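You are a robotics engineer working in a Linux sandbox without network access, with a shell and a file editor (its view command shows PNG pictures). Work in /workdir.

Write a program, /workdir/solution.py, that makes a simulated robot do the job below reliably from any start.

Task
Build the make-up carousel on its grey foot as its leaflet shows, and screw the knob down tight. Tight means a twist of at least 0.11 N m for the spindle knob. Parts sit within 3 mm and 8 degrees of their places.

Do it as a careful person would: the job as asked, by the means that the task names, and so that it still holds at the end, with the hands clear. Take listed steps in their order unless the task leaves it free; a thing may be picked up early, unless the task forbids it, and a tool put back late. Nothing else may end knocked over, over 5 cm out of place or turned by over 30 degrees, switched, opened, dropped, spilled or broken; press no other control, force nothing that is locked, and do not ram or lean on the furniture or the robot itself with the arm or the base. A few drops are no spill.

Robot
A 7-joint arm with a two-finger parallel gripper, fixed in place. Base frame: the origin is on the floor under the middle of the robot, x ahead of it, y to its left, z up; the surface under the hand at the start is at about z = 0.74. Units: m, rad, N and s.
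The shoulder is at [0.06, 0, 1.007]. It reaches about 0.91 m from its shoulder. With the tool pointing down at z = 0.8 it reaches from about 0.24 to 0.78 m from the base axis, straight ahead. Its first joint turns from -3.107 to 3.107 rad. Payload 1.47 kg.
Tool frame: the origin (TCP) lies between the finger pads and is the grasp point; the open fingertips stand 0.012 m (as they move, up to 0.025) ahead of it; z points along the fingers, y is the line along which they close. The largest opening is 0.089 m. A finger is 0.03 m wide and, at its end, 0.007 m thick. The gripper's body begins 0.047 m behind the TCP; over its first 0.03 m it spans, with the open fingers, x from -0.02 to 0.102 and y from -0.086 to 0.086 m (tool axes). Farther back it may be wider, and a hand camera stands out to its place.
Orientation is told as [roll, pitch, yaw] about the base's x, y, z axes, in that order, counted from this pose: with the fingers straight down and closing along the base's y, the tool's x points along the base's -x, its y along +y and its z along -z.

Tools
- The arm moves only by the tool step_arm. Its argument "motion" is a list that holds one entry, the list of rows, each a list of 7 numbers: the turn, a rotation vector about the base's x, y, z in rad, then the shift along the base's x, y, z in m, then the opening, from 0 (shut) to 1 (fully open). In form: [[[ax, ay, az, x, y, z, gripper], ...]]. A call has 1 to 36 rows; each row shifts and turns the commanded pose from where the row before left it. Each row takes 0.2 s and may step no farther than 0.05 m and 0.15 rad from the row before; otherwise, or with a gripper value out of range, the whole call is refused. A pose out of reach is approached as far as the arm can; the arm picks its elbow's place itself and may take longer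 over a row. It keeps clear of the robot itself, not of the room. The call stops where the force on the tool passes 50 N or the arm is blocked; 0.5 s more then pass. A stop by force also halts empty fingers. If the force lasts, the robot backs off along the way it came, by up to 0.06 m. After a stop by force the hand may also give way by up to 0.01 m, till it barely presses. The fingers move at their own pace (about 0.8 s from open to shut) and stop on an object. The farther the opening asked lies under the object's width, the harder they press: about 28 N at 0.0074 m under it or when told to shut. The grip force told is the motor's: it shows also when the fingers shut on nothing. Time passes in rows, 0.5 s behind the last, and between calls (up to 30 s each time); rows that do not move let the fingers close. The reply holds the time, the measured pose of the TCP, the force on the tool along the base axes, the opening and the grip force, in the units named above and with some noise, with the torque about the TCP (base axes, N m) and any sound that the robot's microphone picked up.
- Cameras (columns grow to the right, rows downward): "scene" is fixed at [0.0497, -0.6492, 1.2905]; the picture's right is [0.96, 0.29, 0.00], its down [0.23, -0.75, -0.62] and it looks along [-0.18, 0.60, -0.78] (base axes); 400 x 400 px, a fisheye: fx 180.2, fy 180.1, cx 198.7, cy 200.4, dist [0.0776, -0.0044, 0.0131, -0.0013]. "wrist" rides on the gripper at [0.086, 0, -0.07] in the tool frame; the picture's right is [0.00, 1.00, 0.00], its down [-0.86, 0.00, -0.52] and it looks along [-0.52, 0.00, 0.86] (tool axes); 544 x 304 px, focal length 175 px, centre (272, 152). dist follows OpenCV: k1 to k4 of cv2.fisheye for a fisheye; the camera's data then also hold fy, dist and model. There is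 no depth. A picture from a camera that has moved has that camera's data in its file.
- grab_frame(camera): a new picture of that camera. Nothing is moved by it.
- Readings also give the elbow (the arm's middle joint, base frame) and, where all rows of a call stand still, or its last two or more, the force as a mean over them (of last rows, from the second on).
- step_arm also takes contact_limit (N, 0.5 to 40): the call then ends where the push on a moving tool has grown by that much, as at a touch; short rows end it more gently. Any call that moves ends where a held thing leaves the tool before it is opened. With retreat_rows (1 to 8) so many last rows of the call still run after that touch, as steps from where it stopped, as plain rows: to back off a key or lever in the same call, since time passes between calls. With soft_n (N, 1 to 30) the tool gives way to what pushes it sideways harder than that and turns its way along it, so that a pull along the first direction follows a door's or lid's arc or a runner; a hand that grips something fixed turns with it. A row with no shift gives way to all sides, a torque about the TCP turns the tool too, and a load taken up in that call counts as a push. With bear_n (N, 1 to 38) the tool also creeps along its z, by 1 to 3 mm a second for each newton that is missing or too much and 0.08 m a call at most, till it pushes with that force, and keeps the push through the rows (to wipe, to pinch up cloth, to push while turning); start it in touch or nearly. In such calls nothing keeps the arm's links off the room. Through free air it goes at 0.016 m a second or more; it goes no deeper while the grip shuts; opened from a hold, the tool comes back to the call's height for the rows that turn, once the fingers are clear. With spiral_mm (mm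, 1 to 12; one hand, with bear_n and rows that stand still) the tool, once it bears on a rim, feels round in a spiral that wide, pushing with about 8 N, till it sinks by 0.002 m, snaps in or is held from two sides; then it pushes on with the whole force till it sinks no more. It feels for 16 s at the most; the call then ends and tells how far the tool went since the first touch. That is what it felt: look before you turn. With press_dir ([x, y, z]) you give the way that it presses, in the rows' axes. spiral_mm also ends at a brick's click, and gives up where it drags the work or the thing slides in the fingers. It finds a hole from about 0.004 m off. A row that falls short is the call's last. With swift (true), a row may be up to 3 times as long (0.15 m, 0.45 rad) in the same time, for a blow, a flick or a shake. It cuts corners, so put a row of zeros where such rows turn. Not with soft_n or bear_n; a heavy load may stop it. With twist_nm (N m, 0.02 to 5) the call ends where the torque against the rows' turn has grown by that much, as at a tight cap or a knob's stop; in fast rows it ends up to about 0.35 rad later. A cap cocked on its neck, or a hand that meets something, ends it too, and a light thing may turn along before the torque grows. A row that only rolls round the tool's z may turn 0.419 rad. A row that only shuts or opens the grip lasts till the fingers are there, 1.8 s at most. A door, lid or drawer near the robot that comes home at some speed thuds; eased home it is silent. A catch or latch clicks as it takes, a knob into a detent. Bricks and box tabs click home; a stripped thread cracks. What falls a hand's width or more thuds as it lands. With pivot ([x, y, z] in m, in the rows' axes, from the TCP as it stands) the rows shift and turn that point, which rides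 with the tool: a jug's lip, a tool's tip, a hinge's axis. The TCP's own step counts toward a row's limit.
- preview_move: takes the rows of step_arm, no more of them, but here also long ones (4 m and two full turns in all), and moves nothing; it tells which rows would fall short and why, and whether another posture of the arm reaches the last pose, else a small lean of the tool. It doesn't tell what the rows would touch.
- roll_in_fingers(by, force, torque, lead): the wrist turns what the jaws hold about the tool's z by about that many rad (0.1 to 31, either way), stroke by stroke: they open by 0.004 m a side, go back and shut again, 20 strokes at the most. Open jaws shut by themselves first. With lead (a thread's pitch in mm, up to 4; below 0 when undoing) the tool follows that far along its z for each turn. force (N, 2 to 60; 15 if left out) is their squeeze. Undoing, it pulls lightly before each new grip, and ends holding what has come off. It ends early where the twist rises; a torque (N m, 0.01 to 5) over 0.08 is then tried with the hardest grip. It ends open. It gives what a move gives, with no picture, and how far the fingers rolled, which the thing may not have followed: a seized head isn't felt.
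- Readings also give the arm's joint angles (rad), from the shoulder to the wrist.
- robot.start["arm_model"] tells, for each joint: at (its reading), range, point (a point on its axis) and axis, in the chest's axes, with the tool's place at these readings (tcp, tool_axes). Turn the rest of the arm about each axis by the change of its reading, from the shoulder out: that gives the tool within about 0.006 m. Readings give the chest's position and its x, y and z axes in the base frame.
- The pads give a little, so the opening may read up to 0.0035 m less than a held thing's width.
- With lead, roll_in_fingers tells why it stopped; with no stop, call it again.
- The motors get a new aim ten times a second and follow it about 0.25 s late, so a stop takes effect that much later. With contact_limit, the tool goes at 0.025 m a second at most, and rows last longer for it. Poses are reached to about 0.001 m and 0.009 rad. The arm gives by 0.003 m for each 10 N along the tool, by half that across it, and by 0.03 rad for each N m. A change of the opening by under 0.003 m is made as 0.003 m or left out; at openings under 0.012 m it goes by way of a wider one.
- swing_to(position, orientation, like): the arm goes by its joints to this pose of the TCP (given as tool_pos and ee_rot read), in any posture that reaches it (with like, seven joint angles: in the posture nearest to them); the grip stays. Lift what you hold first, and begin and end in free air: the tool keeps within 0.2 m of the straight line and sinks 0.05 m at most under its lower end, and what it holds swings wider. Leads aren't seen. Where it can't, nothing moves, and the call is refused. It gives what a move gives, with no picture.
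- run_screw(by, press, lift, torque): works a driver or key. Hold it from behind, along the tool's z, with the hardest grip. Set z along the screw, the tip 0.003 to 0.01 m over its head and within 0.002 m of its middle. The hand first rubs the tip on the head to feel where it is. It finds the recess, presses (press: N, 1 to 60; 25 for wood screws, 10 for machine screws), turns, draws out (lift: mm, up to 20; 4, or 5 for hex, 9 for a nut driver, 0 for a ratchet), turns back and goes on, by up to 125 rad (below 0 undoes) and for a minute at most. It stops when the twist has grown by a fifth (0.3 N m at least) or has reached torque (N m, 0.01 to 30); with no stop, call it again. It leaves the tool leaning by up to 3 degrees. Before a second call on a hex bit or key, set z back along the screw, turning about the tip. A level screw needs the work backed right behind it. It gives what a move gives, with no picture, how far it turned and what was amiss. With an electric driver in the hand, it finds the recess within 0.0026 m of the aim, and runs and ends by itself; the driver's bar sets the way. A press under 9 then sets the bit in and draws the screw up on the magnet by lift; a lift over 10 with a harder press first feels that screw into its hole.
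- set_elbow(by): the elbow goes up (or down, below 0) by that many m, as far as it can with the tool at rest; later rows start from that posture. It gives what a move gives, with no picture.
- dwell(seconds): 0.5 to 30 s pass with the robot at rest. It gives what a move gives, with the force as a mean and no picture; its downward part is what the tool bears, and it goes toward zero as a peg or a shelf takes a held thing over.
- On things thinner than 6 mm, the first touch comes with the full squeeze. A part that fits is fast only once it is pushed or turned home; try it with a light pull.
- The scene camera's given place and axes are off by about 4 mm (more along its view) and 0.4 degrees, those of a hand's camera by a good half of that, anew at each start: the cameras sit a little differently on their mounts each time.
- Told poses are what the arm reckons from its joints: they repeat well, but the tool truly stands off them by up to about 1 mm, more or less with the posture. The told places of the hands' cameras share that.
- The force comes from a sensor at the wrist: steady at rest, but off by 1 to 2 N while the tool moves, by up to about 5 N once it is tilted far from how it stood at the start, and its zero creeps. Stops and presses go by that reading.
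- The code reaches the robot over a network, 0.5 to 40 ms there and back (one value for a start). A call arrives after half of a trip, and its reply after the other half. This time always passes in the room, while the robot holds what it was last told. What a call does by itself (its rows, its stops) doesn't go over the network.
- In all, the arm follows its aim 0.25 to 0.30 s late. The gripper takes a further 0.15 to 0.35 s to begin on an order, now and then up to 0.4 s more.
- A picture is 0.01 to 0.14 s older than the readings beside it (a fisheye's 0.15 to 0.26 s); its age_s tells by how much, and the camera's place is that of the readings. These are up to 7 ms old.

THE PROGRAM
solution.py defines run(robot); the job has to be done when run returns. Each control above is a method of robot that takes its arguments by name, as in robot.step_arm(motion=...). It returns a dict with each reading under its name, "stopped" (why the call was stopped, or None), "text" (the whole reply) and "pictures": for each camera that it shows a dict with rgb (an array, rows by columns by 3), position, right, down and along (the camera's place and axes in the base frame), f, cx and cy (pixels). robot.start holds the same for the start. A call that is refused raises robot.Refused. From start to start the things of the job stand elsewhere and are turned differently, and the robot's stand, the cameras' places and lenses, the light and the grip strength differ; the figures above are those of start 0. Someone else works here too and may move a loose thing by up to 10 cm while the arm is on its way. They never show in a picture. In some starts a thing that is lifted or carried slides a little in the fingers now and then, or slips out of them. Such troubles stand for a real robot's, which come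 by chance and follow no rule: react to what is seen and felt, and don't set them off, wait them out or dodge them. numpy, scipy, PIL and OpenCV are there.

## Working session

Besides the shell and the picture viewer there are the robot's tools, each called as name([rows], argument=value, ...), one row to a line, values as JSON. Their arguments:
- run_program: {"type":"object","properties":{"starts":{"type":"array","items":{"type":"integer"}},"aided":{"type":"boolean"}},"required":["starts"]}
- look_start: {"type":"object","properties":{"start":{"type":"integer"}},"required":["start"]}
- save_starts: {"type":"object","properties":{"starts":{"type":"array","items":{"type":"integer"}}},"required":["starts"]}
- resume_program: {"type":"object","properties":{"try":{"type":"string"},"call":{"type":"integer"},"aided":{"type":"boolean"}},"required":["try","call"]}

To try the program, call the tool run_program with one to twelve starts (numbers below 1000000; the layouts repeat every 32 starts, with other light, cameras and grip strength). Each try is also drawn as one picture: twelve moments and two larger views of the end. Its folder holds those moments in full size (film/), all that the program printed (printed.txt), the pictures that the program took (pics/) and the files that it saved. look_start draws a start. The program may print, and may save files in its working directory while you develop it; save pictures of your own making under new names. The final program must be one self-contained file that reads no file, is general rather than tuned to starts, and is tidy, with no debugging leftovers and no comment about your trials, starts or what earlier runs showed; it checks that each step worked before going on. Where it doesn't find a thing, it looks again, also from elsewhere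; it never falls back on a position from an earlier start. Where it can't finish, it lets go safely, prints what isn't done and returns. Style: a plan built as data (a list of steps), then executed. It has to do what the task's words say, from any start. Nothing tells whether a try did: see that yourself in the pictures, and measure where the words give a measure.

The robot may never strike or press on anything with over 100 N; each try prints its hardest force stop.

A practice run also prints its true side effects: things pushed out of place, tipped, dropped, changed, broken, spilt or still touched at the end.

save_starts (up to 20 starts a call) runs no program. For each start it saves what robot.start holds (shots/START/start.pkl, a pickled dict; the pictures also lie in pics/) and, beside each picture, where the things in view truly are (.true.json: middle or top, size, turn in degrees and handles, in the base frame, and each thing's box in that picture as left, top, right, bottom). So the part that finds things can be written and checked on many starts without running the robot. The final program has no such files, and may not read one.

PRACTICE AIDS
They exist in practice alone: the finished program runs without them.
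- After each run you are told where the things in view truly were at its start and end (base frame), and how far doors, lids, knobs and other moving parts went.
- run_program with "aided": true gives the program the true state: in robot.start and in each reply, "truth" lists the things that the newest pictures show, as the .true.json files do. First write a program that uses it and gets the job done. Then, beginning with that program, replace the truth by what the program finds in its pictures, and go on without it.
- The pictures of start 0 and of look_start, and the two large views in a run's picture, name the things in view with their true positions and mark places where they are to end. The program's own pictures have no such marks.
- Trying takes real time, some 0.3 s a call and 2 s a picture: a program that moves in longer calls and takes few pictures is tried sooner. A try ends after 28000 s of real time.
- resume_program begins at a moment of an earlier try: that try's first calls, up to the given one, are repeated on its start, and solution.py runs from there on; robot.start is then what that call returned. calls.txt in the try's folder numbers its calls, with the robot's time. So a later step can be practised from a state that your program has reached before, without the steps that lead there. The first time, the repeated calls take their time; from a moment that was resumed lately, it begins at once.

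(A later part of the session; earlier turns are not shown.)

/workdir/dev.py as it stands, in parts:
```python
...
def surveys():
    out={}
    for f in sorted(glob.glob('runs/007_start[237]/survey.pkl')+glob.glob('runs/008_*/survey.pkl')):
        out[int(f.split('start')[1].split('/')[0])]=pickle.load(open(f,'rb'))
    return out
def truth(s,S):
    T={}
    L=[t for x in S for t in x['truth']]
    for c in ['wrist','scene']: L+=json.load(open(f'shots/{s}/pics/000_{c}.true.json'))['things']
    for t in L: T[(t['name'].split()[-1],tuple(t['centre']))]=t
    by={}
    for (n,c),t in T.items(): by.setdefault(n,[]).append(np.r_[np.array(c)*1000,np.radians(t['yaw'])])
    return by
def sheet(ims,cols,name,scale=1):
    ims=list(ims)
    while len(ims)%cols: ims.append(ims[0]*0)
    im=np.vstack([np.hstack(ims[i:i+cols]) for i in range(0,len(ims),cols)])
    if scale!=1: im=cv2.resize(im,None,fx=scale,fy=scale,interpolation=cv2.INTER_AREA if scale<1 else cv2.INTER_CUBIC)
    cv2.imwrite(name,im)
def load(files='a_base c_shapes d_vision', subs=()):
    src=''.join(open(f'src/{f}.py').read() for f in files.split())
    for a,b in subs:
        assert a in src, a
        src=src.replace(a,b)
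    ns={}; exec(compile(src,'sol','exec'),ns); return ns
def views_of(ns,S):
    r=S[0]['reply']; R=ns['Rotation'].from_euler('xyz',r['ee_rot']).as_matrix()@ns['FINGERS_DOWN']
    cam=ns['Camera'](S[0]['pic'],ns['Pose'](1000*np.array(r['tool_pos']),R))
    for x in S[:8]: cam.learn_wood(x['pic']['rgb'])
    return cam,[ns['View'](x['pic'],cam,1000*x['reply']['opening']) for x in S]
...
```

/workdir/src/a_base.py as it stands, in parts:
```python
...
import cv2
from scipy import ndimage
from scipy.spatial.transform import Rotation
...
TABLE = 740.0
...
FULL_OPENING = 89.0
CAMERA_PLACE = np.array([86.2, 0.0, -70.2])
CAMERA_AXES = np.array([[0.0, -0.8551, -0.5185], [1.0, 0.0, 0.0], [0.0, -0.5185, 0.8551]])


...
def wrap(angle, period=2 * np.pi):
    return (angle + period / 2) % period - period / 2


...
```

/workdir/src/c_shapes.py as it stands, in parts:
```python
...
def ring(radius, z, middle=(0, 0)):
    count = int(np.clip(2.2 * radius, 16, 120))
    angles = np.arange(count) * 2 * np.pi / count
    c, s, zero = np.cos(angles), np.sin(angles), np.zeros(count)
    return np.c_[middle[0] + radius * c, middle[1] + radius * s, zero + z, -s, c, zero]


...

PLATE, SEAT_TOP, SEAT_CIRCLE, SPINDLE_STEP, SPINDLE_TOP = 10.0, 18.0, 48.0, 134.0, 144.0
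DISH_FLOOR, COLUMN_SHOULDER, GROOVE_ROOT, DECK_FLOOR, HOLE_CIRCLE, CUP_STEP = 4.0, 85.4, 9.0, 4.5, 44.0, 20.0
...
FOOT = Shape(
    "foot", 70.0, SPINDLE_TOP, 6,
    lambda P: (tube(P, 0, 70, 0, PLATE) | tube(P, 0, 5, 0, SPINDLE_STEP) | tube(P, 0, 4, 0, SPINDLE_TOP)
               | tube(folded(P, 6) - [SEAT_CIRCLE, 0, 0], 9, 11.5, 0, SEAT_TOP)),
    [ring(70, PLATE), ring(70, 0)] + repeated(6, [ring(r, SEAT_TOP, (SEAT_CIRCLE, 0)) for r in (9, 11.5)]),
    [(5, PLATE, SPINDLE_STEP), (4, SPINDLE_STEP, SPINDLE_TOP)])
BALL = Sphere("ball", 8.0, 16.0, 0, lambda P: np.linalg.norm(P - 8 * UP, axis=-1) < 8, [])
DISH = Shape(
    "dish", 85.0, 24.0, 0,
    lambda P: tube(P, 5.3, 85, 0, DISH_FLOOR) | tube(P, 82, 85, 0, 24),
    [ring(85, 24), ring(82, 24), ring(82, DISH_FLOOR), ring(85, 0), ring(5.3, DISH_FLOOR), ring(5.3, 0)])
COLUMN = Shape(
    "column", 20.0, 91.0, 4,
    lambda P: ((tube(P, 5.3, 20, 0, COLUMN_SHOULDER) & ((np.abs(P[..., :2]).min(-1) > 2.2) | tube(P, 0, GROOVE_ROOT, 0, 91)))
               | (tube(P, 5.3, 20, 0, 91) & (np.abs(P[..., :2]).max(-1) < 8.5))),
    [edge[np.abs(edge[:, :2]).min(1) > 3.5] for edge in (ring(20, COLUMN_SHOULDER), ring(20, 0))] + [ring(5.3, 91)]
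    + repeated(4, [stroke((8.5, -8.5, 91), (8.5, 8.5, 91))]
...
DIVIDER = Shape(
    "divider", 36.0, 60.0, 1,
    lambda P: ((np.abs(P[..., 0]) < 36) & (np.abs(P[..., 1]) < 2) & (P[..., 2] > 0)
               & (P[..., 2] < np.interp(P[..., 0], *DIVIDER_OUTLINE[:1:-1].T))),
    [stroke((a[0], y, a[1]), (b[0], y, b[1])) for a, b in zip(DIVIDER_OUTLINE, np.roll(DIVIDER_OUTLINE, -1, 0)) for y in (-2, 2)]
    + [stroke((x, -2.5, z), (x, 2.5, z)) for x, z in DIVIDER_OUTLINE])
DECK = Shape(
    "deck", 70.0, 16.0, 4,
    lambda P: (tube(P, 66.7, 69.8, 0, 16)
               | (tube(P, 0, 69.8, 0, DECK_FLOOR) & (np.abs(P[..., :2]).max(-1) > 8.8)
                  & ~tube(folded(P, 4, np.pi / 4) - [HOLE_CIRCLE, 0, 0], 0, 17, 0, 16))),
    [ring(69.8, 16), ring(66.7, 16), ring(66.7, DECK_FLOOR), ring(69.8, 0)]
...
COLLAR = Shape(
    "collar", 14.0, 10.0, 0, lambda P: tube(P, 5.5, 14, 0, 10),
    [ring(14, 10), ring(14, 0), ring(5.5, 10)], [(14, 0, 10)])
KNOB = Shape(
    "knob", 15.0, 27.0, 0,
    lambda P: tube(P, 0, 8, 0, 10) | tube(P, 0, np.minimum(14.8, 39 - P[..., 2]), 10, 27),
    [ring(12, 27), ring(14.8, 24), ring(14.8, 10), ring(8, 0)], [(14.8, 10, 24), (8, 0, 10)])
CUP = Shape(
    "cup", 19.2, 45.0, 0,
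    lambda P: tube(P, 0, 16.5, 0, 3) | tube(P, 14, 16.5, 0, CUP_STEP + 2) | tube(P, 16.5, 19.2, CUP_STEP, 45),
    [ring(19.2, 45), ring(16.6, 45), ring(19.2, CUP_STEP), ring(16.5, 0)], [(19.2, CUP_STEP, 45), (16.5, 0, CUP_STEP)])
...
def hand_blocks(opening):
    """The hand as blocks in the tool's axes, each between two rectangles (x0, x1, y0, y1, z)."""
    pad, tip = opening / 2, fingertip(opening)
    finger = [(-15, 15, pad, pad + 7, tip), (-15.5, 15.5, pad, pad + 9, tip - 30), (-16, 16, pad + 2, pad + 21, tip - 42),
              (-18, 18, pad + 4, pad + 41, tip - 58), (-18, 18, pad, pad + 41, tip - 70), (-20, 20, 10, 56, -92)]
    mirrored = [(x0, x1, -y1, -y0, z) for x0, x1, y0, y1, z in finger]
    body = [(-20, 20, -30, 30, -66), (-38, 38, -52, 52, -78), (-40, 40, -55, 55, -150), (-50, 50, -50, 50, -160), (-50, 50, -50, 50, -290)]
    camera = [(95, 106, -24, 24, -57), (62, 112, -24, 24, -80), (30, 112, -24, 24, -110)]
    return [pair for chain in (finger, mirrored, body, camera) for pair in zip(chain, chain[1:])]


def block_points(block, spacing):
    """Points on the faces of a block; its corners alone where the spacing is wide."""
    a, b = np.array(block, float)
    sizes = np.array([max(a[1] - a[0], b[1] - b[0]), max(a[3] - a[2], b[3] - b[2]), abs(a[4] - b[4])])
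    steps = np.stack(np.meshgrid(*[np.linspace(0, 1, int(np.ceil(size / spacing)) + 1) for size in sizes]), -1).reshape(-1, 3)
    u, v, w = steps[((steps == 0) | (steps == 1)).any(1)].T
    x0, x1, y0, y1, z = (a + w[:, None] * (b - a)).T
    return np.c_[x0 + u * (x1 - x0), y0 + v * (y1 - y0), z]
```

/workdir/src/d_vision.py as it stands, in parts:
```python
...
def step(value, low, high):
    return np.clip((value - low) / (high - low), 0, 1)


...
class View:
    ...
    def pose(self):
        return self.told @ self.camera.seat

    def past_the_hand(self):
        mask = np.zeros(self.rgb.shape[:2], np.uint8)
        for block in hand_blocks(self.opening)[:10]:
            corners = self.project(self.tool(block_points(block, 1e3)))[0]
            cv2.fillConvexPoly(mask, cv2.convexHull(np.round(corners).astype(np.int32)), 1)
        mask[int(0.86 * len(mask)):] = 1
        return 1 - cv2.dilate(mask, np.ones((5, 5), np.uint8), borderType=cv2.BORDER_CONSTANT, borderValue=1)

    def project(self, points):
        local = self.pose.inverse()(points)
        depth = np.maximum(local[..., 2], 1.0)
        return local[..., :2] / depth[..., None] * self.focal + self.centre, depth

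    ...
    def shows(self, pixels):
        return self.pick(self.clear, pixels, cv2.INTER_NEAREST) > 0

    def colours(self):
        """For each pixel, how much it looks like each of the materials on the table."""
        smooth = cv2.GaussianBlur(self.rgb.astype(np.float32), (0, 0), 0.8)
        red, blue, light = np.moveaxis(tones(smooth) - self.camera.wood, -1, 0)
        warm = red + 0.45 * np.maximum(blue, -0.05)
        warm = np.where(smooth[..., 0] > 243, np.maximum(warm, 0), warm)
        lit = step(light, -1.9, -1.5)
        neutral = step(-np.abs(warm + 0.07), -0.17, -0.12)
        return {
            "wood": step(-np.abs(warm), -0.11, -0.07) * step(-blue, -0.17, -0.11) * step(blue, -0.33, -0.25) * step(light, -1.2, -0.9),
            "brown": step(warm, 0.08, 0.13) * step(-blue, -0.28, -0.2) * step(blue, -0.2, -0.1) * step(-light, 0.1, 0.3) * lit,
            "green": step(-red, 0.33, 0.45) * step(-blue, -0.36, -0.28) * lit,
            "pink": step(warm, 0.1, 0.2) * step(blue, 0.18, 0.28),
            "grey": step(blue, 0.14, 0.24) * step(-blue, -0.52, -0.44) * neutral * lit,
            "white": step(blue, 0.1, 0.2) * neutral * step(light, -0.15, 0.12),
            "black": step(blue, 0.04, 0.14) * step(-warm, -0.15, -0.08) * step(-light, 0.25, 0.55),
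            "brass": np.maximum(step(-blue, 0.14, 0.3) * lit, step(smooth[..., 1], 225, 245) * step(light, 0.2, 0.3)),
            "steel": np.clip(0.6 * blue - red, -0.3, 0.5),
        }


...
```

View /workdir/v/a.png

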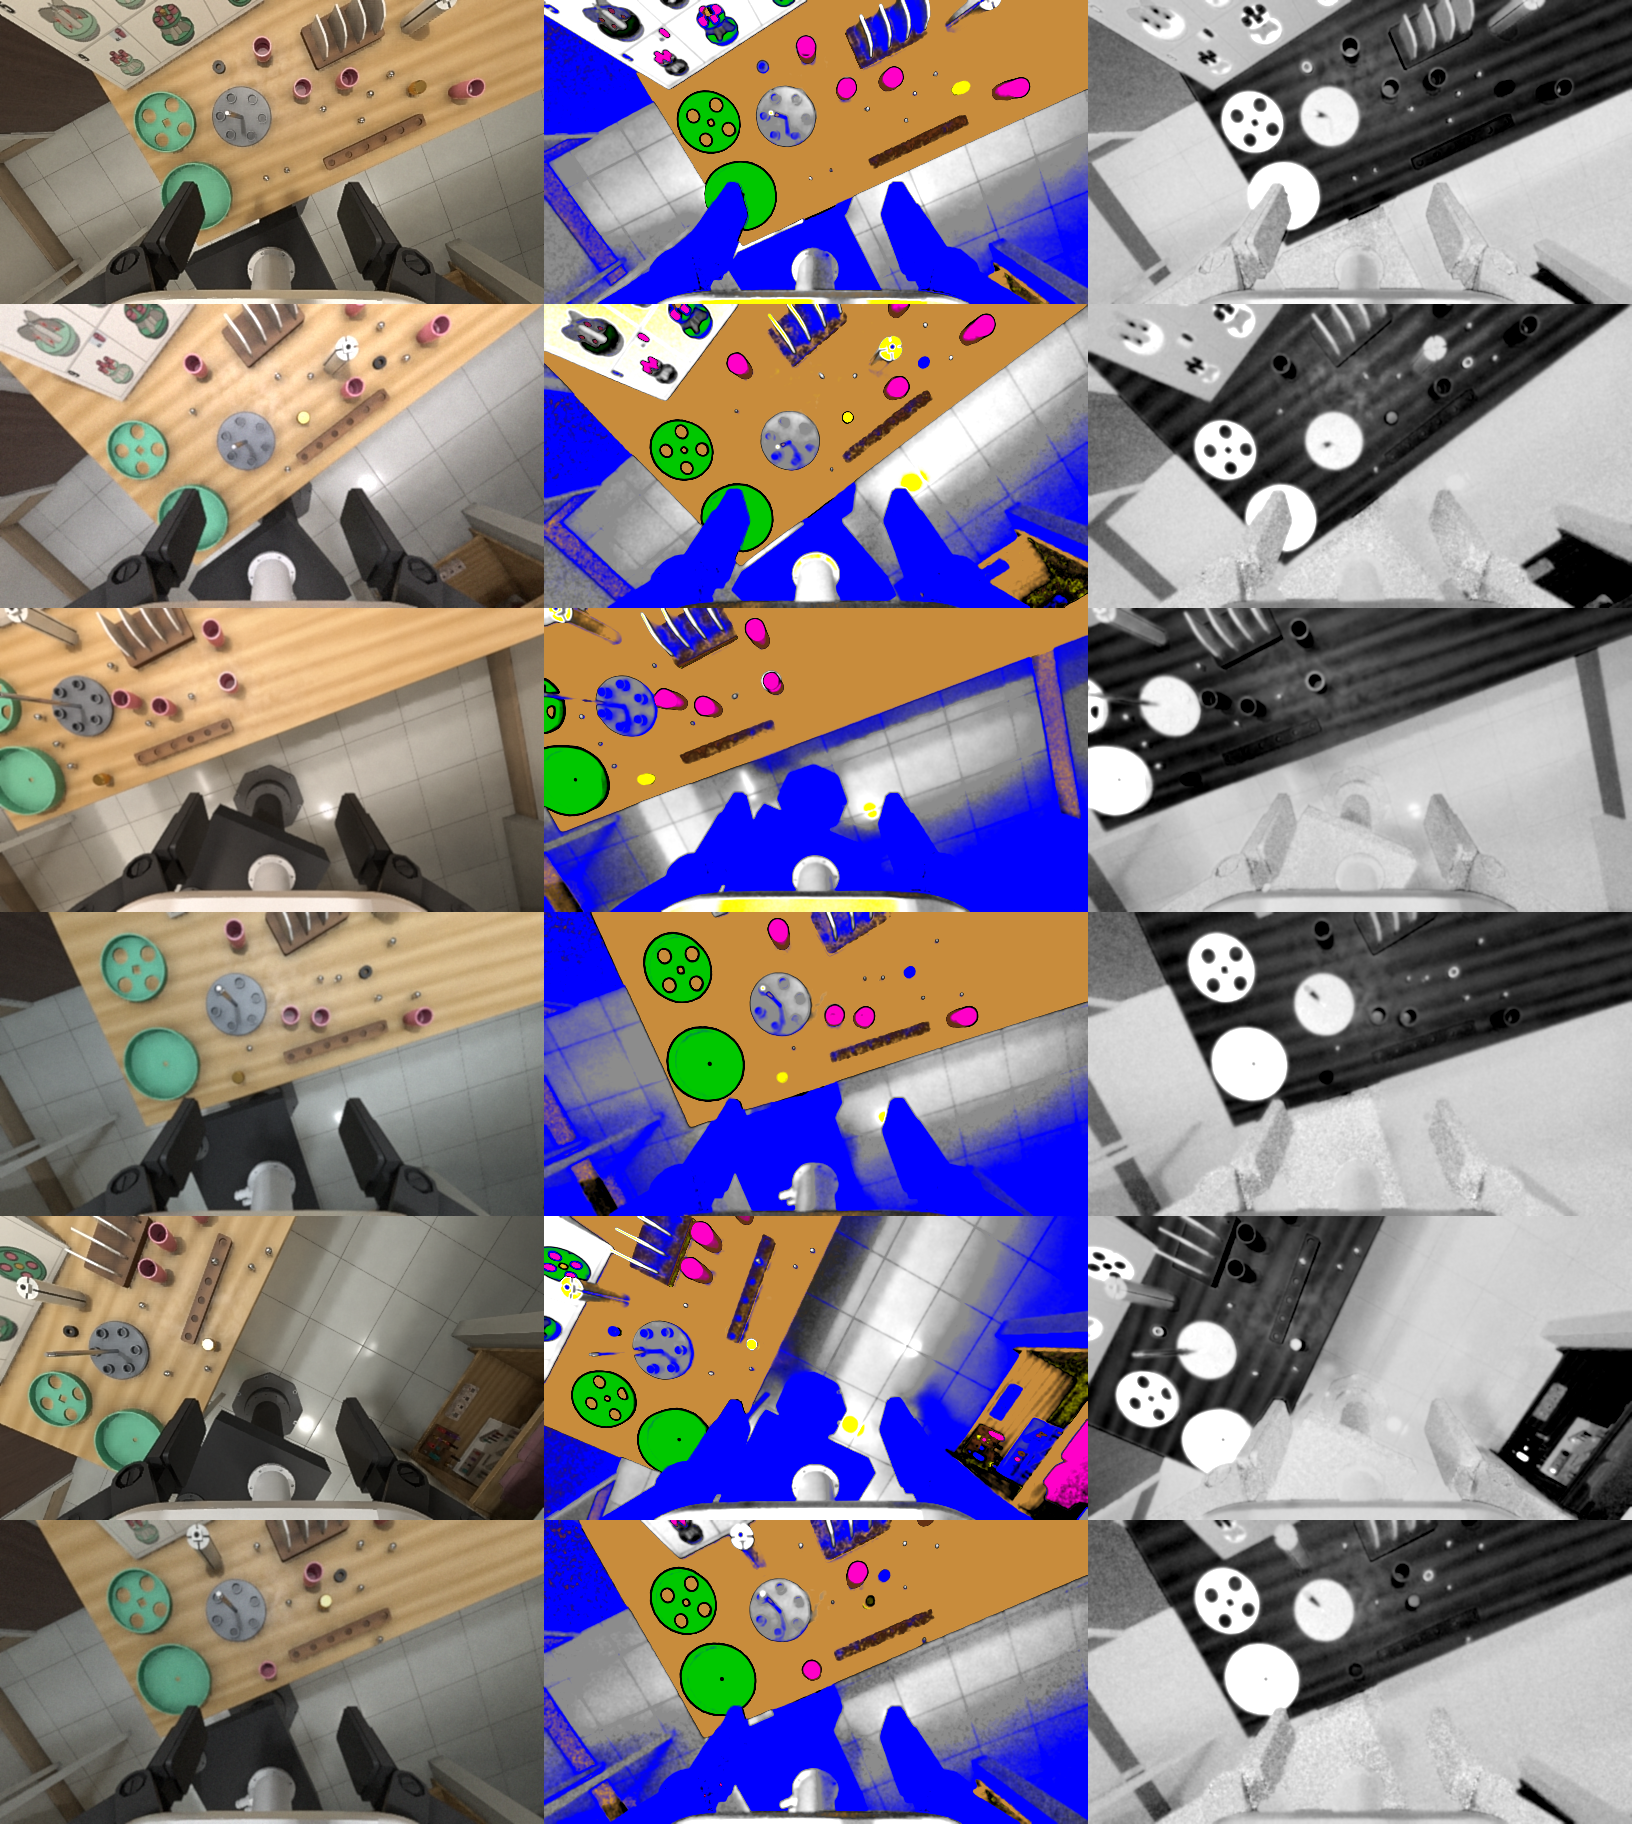

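```bash
cd /workdir && python - <<'E'
import re
s=open('src/a_base.py').read()
s=s.replace('''CAMERA_PLACE = np.array([86.2, 0.0, -70.2])
CAMERA_AXES = np.array([[0.0, -0.8551, -0.5185], [1.0, 0.0, 0.0], [0.0, -0.5185, 0.8551]])
''','')
open('src/a_base.py','w').write(s)
s=open('src/c_shapes.py').read()
s=s.replace("PLATE, SEAT_TOP, SEAT_CIRCLE, SPINDLE_STEP, SPINDLE_TOP = 10.0, 18.0, 48.0, 134.0, 144.0","PLATE, SEAT_TOP, SEAT_CIRCLE, SPINDLE_STEP, SPINDLE_TOP = 12.0, 20.0, 48.0, 134.0, 144.0")
s=s.replace("[ring(70, PLATE), ring(70, 0)] +","[ring(70, PLATE - 2), ring(70, 0)] +")
a=s.index("    finger = [(-15, 15"); b=s.index("def block_points")
s=s[:a]+'''    knuckle = 58 + 0.32 * opening
    finger = [(-15, 15, pad, pad + 7, tip), (-15, 15, pad, pad + 9, tip - 28), (-16, 16, pad + 1, pad + 16, tip - 42),
              (-18, 18, pad + 2, pad + 33, tip - 56), (-18, 18, pad, knuckle, tip - 65), (-20, 20, 10, knuckle, -80)]
    mirrored = [(x0, x1, -y1, -y0, z) for x0, x1, y0, y1, z in finger]
    body = [(-20, 20, -30, 30, -46), (-28, 28, -56, 56, -76), (-28, 28, -56, 56, -102), (-42, 42, -52, 52, -112), (-48, 48, -48, 48, -290)]
    plug = [(-58, -20, -22, 22, -78), (-58, -20, -22, 22, -130)]
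    camera = [(84, 102, -22, 22, -62), (68, 110, -22, 22, -76), (68, 110, -22, 22, -104), (30, 110, -22, 22, -112), (30, 110, -22, 22, -130)]
    return [pair for chain in (finger, mirrored, body, plug, camera) for pair in zip(chain, chain[1:])]


'''+s[b:]
open('src/c_shapes.py','w').write(s)
s=open('src/d_vision.py').read()
s=s.replace("mask[int(0.86 * len(mask)):] = 1","mask[int(0.9 * len(mask)):] = 1")
s=s.replace("np.ones((5, 5), np.uint8), borderType","np.ones((3, 3), np.uint8), borderType")
open('src/d_vision.py','w').write(s)
E
cat > src/e_scene.py <<'E'


# ---------------------------------------------------------------- finding things on the table

class Grid:
    """Square cells over a piece of the table."""

    def __init__(self, middle, half, cell):
        self.cell, self.count = cell, 2 * int(half / cell) + 1
        self.corner = np.array(middle[:2], float) - cell * (self.count // 2)
        self.places = self.corner + cell * np.stack(np.meshgrid(*[np.arange(self.count)] * 2), -1)

    def cells(self, points):
        column, row = np.moveaxis(np.clip(np.round((points[..., :2] - self.corner) / self.cell).astype(int), 0, self.count - 1), -1, 0)
        return row, column

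    def distances(self, point):
        return np.linalg.norm(self.places - point[:2], axis=-1)

    def lay(self, view, image, height):
        """The image as it lies on the level plane that high over the table."""
        plane = np.c_[[self.cell, 0, 0], [0, self.cell, 0], np.r_[self.corner, TABLE + height] - view.pose.p]
        local = view.pose.R.T @ plane
        lens = np.array([[view.focal, 0, view.centre[0]], [0, view.focal, view.centre[1]], [0, 0, 1]])
        laid = cv2.warpPerspective(image.astype(np.float32), lens @ local, (self.count,) * 2, flags=cv2.INTER_LINEAR | cv2.WARP_INVERSE_MAP)
        steps = np.arange(self.count)
        return laid * (local[2, 0] * steps + local[2, 1] * steps[:, None] + local[2, 2] > 1)

    def agreed(self, views, material, height):
        """How much the views agree that the material is at that height; near and steep views count most."""
        total = weight = 0.0
        for view in views:
            drop = max(view.pose.p[2] - TABLE - height, 1.0)
            share = self.lay(view, view.clear, height) * drop / np.hypot(self.distances(view.pose.p), drop) ** 3 * 400 ** 2
            total, weight = total + share * self.lay(view, view.colours[material], height), weight + share
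        return (total / (weight + 0.05)).astype(np.float32)

    def mean_over(self, values, region):
        """The mean of values over a region about each cell; the region is a test of x and y."""
        x, y = np.meshgrid(*[self.cell * np.arange(-int(110 / self.cell), int(110 / self.cell) + 1)] * 2)
        kernel = region(x, y).astype(np.float32)
        rim = min(np.flatnonzero(kernel.any(0) | kernel.any(1))[0], len(kernel) - 1 - np.flatnonzero(kernel.any(0) | kernel.any(1))[-1])
        kernel = kernel[rim:len(kernel) - rim, rim:len(kernel) - rim]
        return cv2.filter2D(values, -1, kernel / kernel.sum())


def band(inner, outer, sector=None):
    def region(x, y):
        inside = (np.hypot(x, y) >= inner) & (np.hypot(x, y) <= outer)
        return inside if sector is None else inside & (np.abs(wrap(np.arctan2(y, x) - sector * np.pi / 4)) < 0.5)
    return region


def strip(yaw, x0, x1, y0, y1):
    def region(x, y):
        along, across = x * np.cos(yaw) + y * np.sin(yaw), y * np.cos(yaw) - x * np.sin(yaw)
        return (along >= x0) & (along <= x1) & (across >= y0) & (across <= y1)
    return region


# For each round part: its material, the height of its face, the ring that shows the material and the ring that does not.
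FACES = {
    FOOT: ("grey", 12, (0, 64), (76, 88)), DISH: ("green", 12, (0, 80), (92, 102)), DECK: ("green", 10, (0, 66), (76, 84)),
    CUP: ("pink", 45, (0, 18), (25, 32)), COLUMN: ("white", 86, (7, 18), (24, 31)), COLLAR: ("black", 10, (6, 13), (18, 25)),
    KNOB: ("brass", 25, (0, 12), (20, 27)), BALL: ("steel", 8, (0, 5.5), (11, 17))}


def likeness(grid, views, shape):
    """For each cell, how much the views look as if the shape stood there, and with which yaw."""
    wood = grid.agreed(views, "wood", 0)
    if shape is DIVIDER:
        white, rack = grid.agreed(views, "white", 65), grid.agreed(views, "brown", RACK_TOP)
        yaws = np.arange(32) * np.pi / 16
        scores = [grid.mean_over(white, strip(yaw, -34, 8, -2.5, 2.5))
                  - np.maximum(grid.mean_over(white, strip(yaw, -34, 8, 8, 16)), grid.mean_over(white, strip(yaw, -34, 8, -16, -8)))
                  - 0.3 * grid.mean_over(white, strip(yaw, -54, -40, -3, 3)) for yaw in yaws]
        scores = [score * step(grid.mean_over(rack, strip(yaw, -40, 40, -18, 18)), 0.0, 0.25) for score, yaw in zip(scores, yaws)]
        return np.max(scores, 0), yaws[np.argmax(scores, 0)]
    material, height, inner, outer = FACES[shape]
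    face = grid.agreed(views, material, height)
    round_it = np.sort([grid.mean_over(face, band(*outer, sector)) for sector in range(8)], 0)
    score = grid.mean_over(face, band(*inner)) - (round_it[-2:] if shape is BALL else round_it[-5:]).mean(0)
    on_table = step(grid.mean_over(wood, band(shape.radius + 6, shape.radius + 36)), 0.1, 0.35)
    return score * on_table, np.zeros(score.shape)


RACK_TOP = 16.0


def obstacle_heights(grid, views):
    """For each cell, the lowest height at which the views see past it to the table or to something low on it."""
    wood = grid.agreed(views, "wood", 0) > 0.6
    patches, count = ndimage.label(ndimage.binary_opening(wood, np.ones((3, 3))))
    table = np.zeros(wood.shape, np.uint8)
    if count:
        largest = patches == 1 + np.bincount(patches.ravel())[1:].argmax()
        outline = cv2.boxPoints(cv2.minAreaRect(np.argwhere(largest)[:, ::-1].astype(np.float32)))
        cv2.fillConvexPoly(table, np.round(outline).astype(np.int32), 1)
    heights = np.full(wood.shape, 300.0, np.float32)
    for level in (280, 260, 240, 220, 200, 180, 160, 140, 120, 100, 85, 70, 55, 45, 35, 25, 17, 8, 0):
        votes = 0.0
        for view in views:
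            low = [view.colours[material] for material, top in (("wood", 0), ("brown", 17), ("green", 25), ("pink", 45)) if top <= level]
            votes = votes + grid.lay(view, cv2.erode((np.max(low, 0) > 0.5) * view.clear, np.ones((2, 2), np.uint8)), level)
        heights[votes > 1.5] = level
    return heights * table, table
E
python - <<'E'
s=open('/workdir/src/d_vision.py').read()
s=s.replace("    def colours(self):","    @cached_property\n    def colours(self):")
s=s.replace('''"brown": step(warm, 0.08, 0.13) * step(-blue, -0.28, -0.2) * step(blue, -0.2, -0.1) * step(-light, 0.1, 0.3) * lit,''','''"brown": step(warm, 0.0, 0.05) * step(-blue, -0.28, -0.2) * step(blue, -0.1, -0.02) * step(-light, 0.2, 0.4) * lit,''')
s=s.replace('''"steel": np.clip(0.6 * blue - red, -0.3, 0.5),''','''"steel": 5 * np.clip(0.6 * blue - red, -0.3, 0.5),''')
open('/workdir/src/d_vision.py','w').write(s)
s=open('/workdir/src/a_base.py').read()
s="from functools import cached_property\n\nimport cv2\nimport numpy as np\n"+s[s.index("from scipy import ndimage"):]
open('/workdir/src/a_base.py','w').write(s)
E
cat > t6.py <<'E'
from dev import *
import time
ns=load('a_base c_shapes d_vision e_scene'); globals().update(ns)
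SS=surveys(); ims=[]
N={FOOT:1,DISH:1,DECK:1,CUP:4,COLUMN:1,COLLAR:1,KNOB:1,BALL:6,DIVIDER:4}
for s,S in SS.items():
    cam,V=views_of(ns,S); T=truth(s,S); V=V[:8]; t0=time.time()
    g=Grid(T['foot'][0],620,2.5); line=f'{s:2d}'
    for sh,n in N.items():
        sc,yaw=likeness(g,V,sh); tr=np.array(T[sh.name]); good=[];bad=[];err=[]
        sc=sc.copy()
        for k in range(n+3):
            i=np.unravel_index(sc.argmax(),sc.shape); p=g.places[i]; d=np.linalg.norm(tr[:,:2]-p,axis=1)
            if d.min()<15: good.append(sc[i]); err.append(d.min())
            else: bad.append(sc[i])
            sc[g.distances(p)<(25 if sh is DIVIDER else 1.7*sh.radius)]=-1
        line+=f' {sh.name[:4]} {len(good)}/{len(tr)} {min(good or [0]):.2f}|{max(bad):.2f} e{max(err or [0]):.0f}'
    t1=time.time(); g=Grid(T['foot'][0],620,4); H,tab=obstacle_heights(g,V)
    print(line,round(t1-t0,1),round(time.time()-t1,1))
    im=cv2.applyColorMap(np.uint8(np.sqrt(H/300)*255),cv2.COLORMAP_TURBO); im[tab==0]=255; ims.append(im)
sheet(ims,5,'v/a.png')
E
python t6.py
```

```text
 2 foot 1/1 0.97|0.39 e2 dish 1/1 0.88|0.56 e11 deck 1/1 0.68|0.18 e9 cup 4/4 0.84|0.28 e4 colu 1/1 0.74|0.36 e2 coll 1/1 0.66|0.35 e2 knob 1/1 0.73|0.28 e2 ball 5/6 0.42|0.64 e6 divi 4/4 0.59|0.55 e10 4.3 0.2Traceback (most recent call last):
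  File "/workdir/t6.py", line 10, in <module>
    sc,yaw=likeness(g,V,sh); tr=np.array(T[sh.name]); good=[];bad=[];err=[]
                                         ~^^^^^^^^^
KeyError: 'collar'
```

View /workdir/v/a.png

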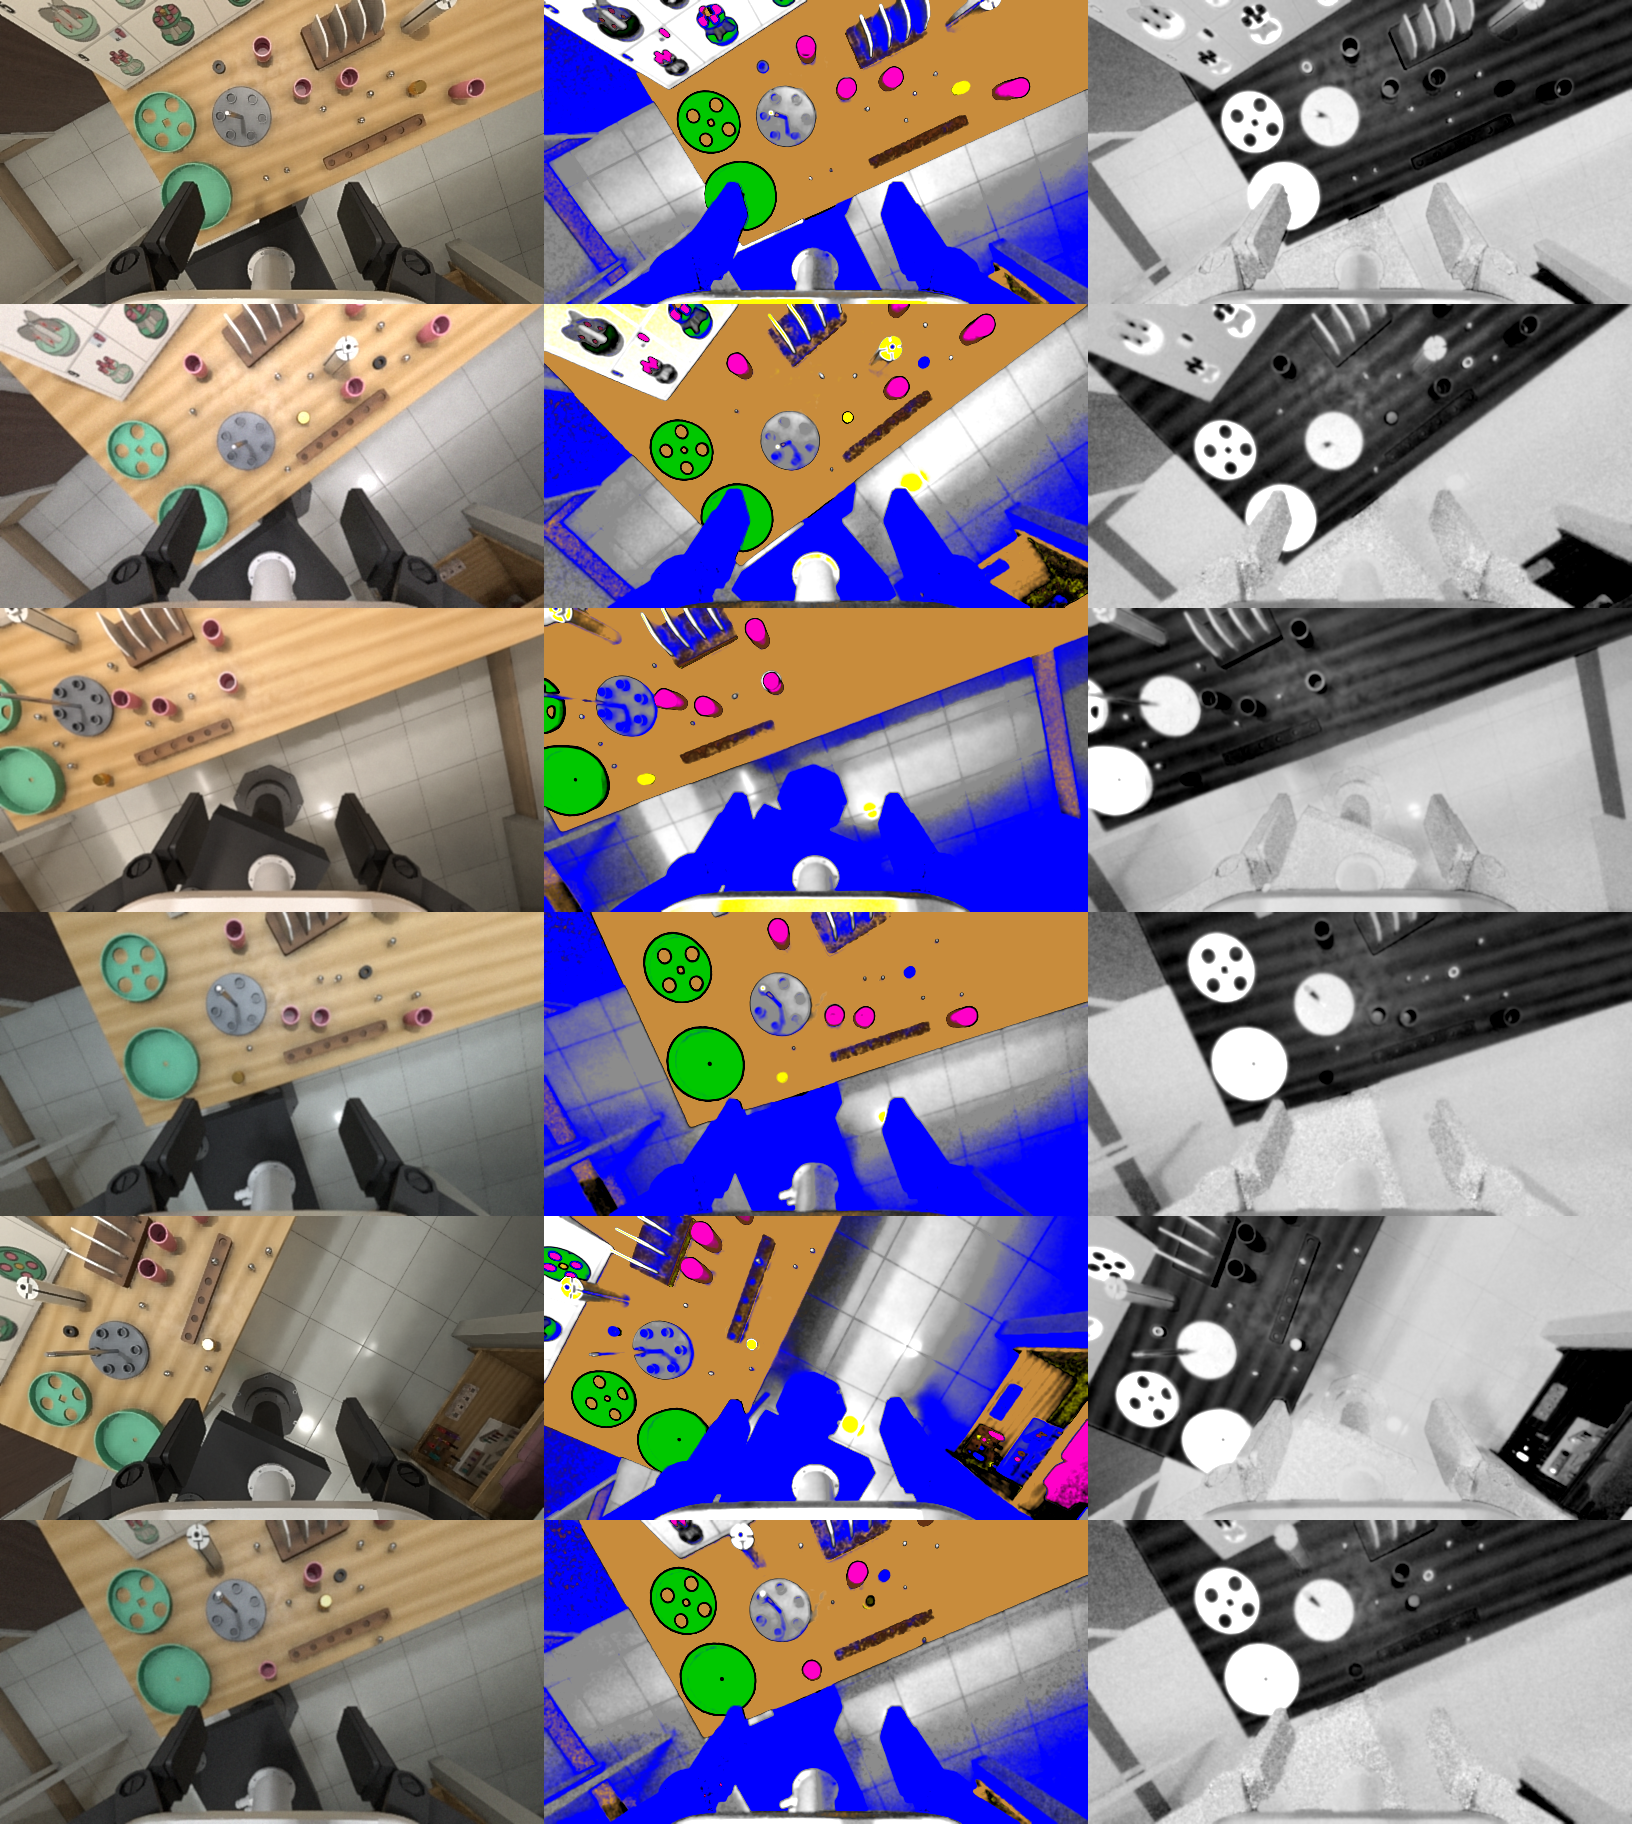

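```bash
cd /workdir && cat > t6.py <<'E'
from dev import *
import time
ns=load('a_base c_shapes d_vision e_scene'); globals().update(ns)
SS=surveys(); ims=[]
N={FOOT:1,DISH:1,DECK:1,CUP:4,COLUMN:1,DIVIDER:4,COLLAR:1,KNOB:1,BALL:6}
for s,S in SS.items():
    cam,V=views_of(ns,S); T=truth(s,S); V=V[:8]; t0=time.time()
    g=Grid(T['foot'][0],620,2.5); line=f'{s:2d}'; taken=[]
    for sh,n in N.items():
        sc,yaw=likeness(g,V,sh); tr=np.array(T.get(sh.name,[[0,0,0,0]])); good=[];bad=[];err=[]
        sc=sc.copy()
        for p,r in taken: sc[g.distances(p)<r+(18 if sh is DIVIDER else sh.radius)-8]=-1
        for k in range(n+2):
            i=np.unravel_index(sc.argmax(),sc.shape); p=g.places[i]; d=np.linalg.norm(tr[:,:2]-p,axis=1)
            if d.min()<15: good.append(sc[i]); err.append(d.min())
            else: bad.append(sc[i])
            if k<n: taken.append((p,sh.radius))
            sc[g.distances(p)<(33 if sh is DIVIDER else 1.9*sh.radius)]=-1
        line+=f' {sh.name[:4]} {len(good)}/{len(tr)} {100*min(good or [0]):.0f}|{100*max(bad):.0f} e{max(err or [0]):.0f}'
    t1=time.time(); g=Grid(T['foot'][0],620,4); H,tab=obstacle_heights(g,V)
    print(line)
    im=cv2.applyColorMap(np.uint8(np.sqrt(H/300)*255),cv2.COLORMAP_TURBO); im[tab==0]=255; ims.append(im)
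sheet(ims,5,'v/b.png')
E
python t6.py
```

```text
 2 foot 1/1 97|39 e2 dish 1/1 88|56 e11 deck 1/1 68|11 e9 cup 4/4 84|28 e4 colu 1/1 74|36 e2 divi 4/4 59|53 e10 coll 1/1 66|35 e2 knob 1/1 73|28 e2 ball 5/6 42|64 e6
 3 foot 1/1 95|16 e4 dish 1/1 93|54 e8 deck 1/1 66|13 e6 cup 4/4 79|17 e6 colu 1/1 71|31 e4 divi 4/4 54|41 e7 coll 0/1 0|55 e0 knob 0/1 0|76 e0 ball 6/6 67|67 e6
 7 foot 1/1 95|20 e0 dish 1/1 97|49 e2 deck 1/1 60|11 e2 cup 4/4 74|31 e3 colu 1/1 81|27 e2 divi 4/4 50|41 e2 coll 1/1 57|25 e0 knob 1/1 71|14 e3 ball 5/6 65|57 e2
 0 foot 1/1 97|17 e6 dish 1/1 95|49 e2 deck 1/1 63|9 e4 cup 4/4 83|41 e3 colu 1/1 82|31 e2 divi 4/4 71|54 e4 coll 1/1 69|22 e2 knob 1/1 67|15 e4 ball 6/6 62|97 e3
 1 foot 1/1 96|16 e4 dish 1/1 96|49 e2 deck 1/1 64|9 e3 cup 4/4 84|49 e4 colu 1/1 78|30 e4 divi 4/4 67|49 e4 coll 1/1 51|31 e4 knob 0/1 0|75 e0 ball 5/6 54|102 e5
12 foot 1/1 96|28 e4 dish 1/1 93|46 e9 deck 1/1 56|10 e4 cup 4/4 90|42 e3 colu 1/1 85|30 e1 divi 4/4 75|61 e5 coll 1/1 69|20 e4 knob 1/1 89|8 e0 ball 4/5 41|79 e4
14 foot 1/1 95|22 e2 dish 1/1 95|52 e2 deck 1/1 67|10 e2 cup 4/4 84|34 e4 colu 1/1 68|29 e2 divi 4/4 60|58 e4 coll 1/1 57|37 e3 knob 1/1 70|27 e2 ball 5/6 74|88 e5
18 foot 1/1 94|20 e5 dish 1/1 97|53 e5 deck 1/1 65|15 e4 cup 4/4 74|45 e4 colu 1/1 75|32 e3 divi 4/4 61|52 e3 coll 1/1 69|24 e5 knob 1/1 55|22 e3 ball 6/6 70|33 e5
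19 foot 1/1 96|21 e4 dish 1/1 96|48 e4 deck 1/1 63|9 e1 cup 4/4 81|33 e4 colu 1/1 70|26 e4 divi 4/4 50|46 e1 coll 1/1 54|20 e3 knob 1/1 82|14 e5 ball 5/5 40|53 e5
22 foot 1/1 96|18 e4 dish 1/1 95|51 e7 deck 1/1 64|12 e6 cup 4/4 83|21 e4 colu 1/1 70|27 e4 divi 4/4 69|54 e5 coll 1/1 69|26 e4 knob 1/1 82|24 e4 ball 6/6 62|94 e3
25 foot 1/1 96|15 e2 dish 1/1 96|50 e6 deck 1/1 64|10 e3 cup 4/4 84|12 e5 colu 1/1 76|36 e0 divi 4/4 69|54 e4 coll 1/1 64|25 e4 knob 1/1 65|6 e2 ball 5/5 53|107 e2
27 foot 1/1 97|22 e0 dish 1/1 93|49 e5 deck 1/1 61|14 e0 cup 4/4 86|23 e2 colu 1/1 65|31 e1 divi 4/4 74|56 e1 coll 1/1 75|32 e1 knob 0/1 0|70 e0 ball 6/6 59|64 e5
31 foot 1/1 96|16 e2 dish 1/1 92|49 e6 deck 1/1 62|15 e4 cup 4/4 78|21 e4 colu 1/1 69|30 e2 divi 4/4 56|39 e3 coll 1/1 78|22 e4 knob 0/1 0|86 e0 ball 6/6 53|49 e3
 4 foot 1/1 97|18 e4 dish 1/1 95|53 e1 deck 1/1 67|10 e3 cup 4/4 87|28 e2 colu 1/1 76|32 e1 divi 4/4 74|52 e2 coll 1/1 63|21 e2 knob 1/1 88|25 e3 ball 6/6 43|66 e4
 8 foot 1/1 97|21 e5 dish 1/1 86|52 e3 deck 1/1 67|12 e6 cup 4/4 82|18 e5 colu 1/1 69|42 e6 divi 4/4 73|55 e5 coll 1/1 44|34 e8 knob 0/1 0|76 e0 ball 5/5 66|67 e5
```

View /workdir/v/b.png

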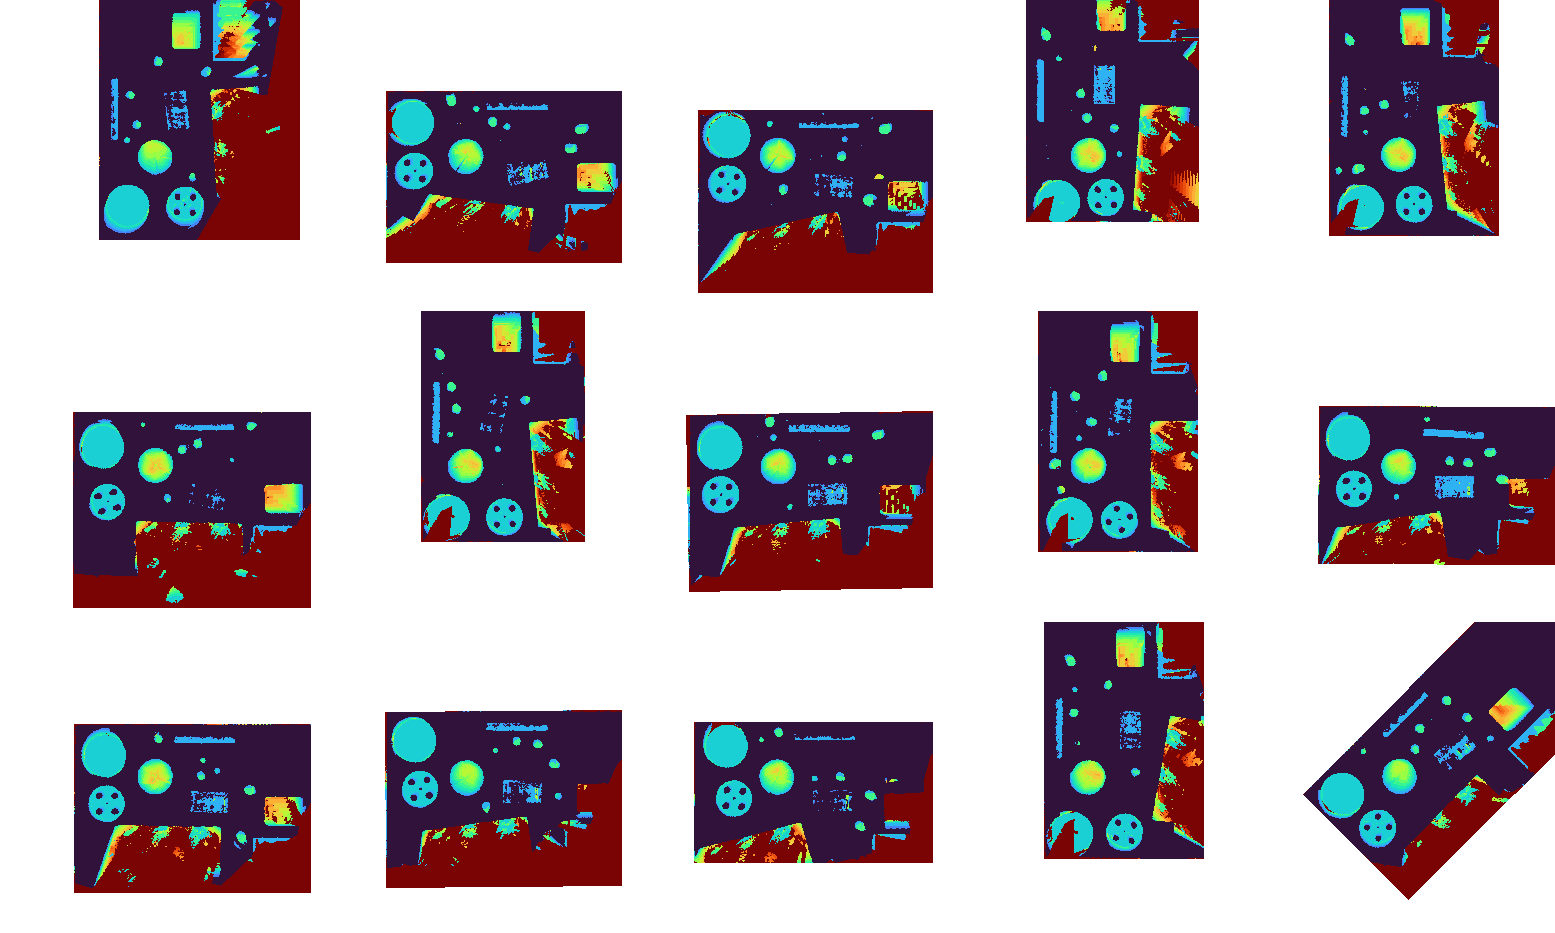

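```bash
cd /workdir && python - <<'E'
s=open('src/d_vision.py').read()
s=s.replace('''"steel": 5 * np.clip(0.6 * blue - red, -0.3, 0.5),''','''"steel": 5 * np.clip(0.6 * blue - red, -0.1, 0.22),''')
open('src/d_vision.py','w').write(s)
E
cat > t7.py <<'E'
from dev import *
ns=load('a_base c_shapes d_vision e_scene'); globals().update(ns)
SS=surveys(); ims=[]
N={FOOT:1,DISH:1,DECK:1,CUP:4,COLUMN:1,DIVIDER:4,COLLAR:1,KNOB:1,BALL:6}
for s,S in SS.items():
    cam,V=views_of(ns,S); T=truth(s,S); V=V[:8]
    g=Grid(T['foot'][0],620,2.5); taken=[]
    for sh,n in N.items():
        sc,yaw=likeness(g,V,sh); tr=np.array(T.get(sh.name,[[0,0,0,0]])); sc=sc.copy()
        for p,r in taken: sc[g.distances(p)<r+(18 if sh is DIVIDER else sh.radius)-(8 if sh is not BALL else 2)]=-1
        for k in range(n+(3 if sh is BALL else 0)):
            i=np.unravel_index(sc.argmax(),sc.shape); p=g.places[i]; d=np.linalg.norm(tr[:,:2]-p,axis=1)
            if k<n: taken.append((p,sh.radius))
            if sh is BALL:
                v=min([v for v in V if v.shows(v.project(np.r_[p,748][None])[0])[0]] or V,key=lambda v:np.linalg.norm(v.pose.p[:2]-p)); u=v.project(np.r_[p,748][None])[0][0]
                im=cv2.resize(cv2.getRectSubPix(np.ascontiguousarray(v.rgb[...,::-1]),(33,33),tuple(map(float,u))),(99,99),interpolation=cv2.INTER_CUBIC)
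                cv2.putText(im,f'{s}:{sc[i]:.2f}',(2,14),0,.45,(0,160,0) if d.min()<15 else (0,0,255),2); ims.append(im)
            sc[g.distances(p)<(33 if sh is DIVIDER else 1.9*sh.radius)]=-1
sheet(ims,18,'v/b.png',0.9)
E
python t7.py
```

```text
(no output)
```

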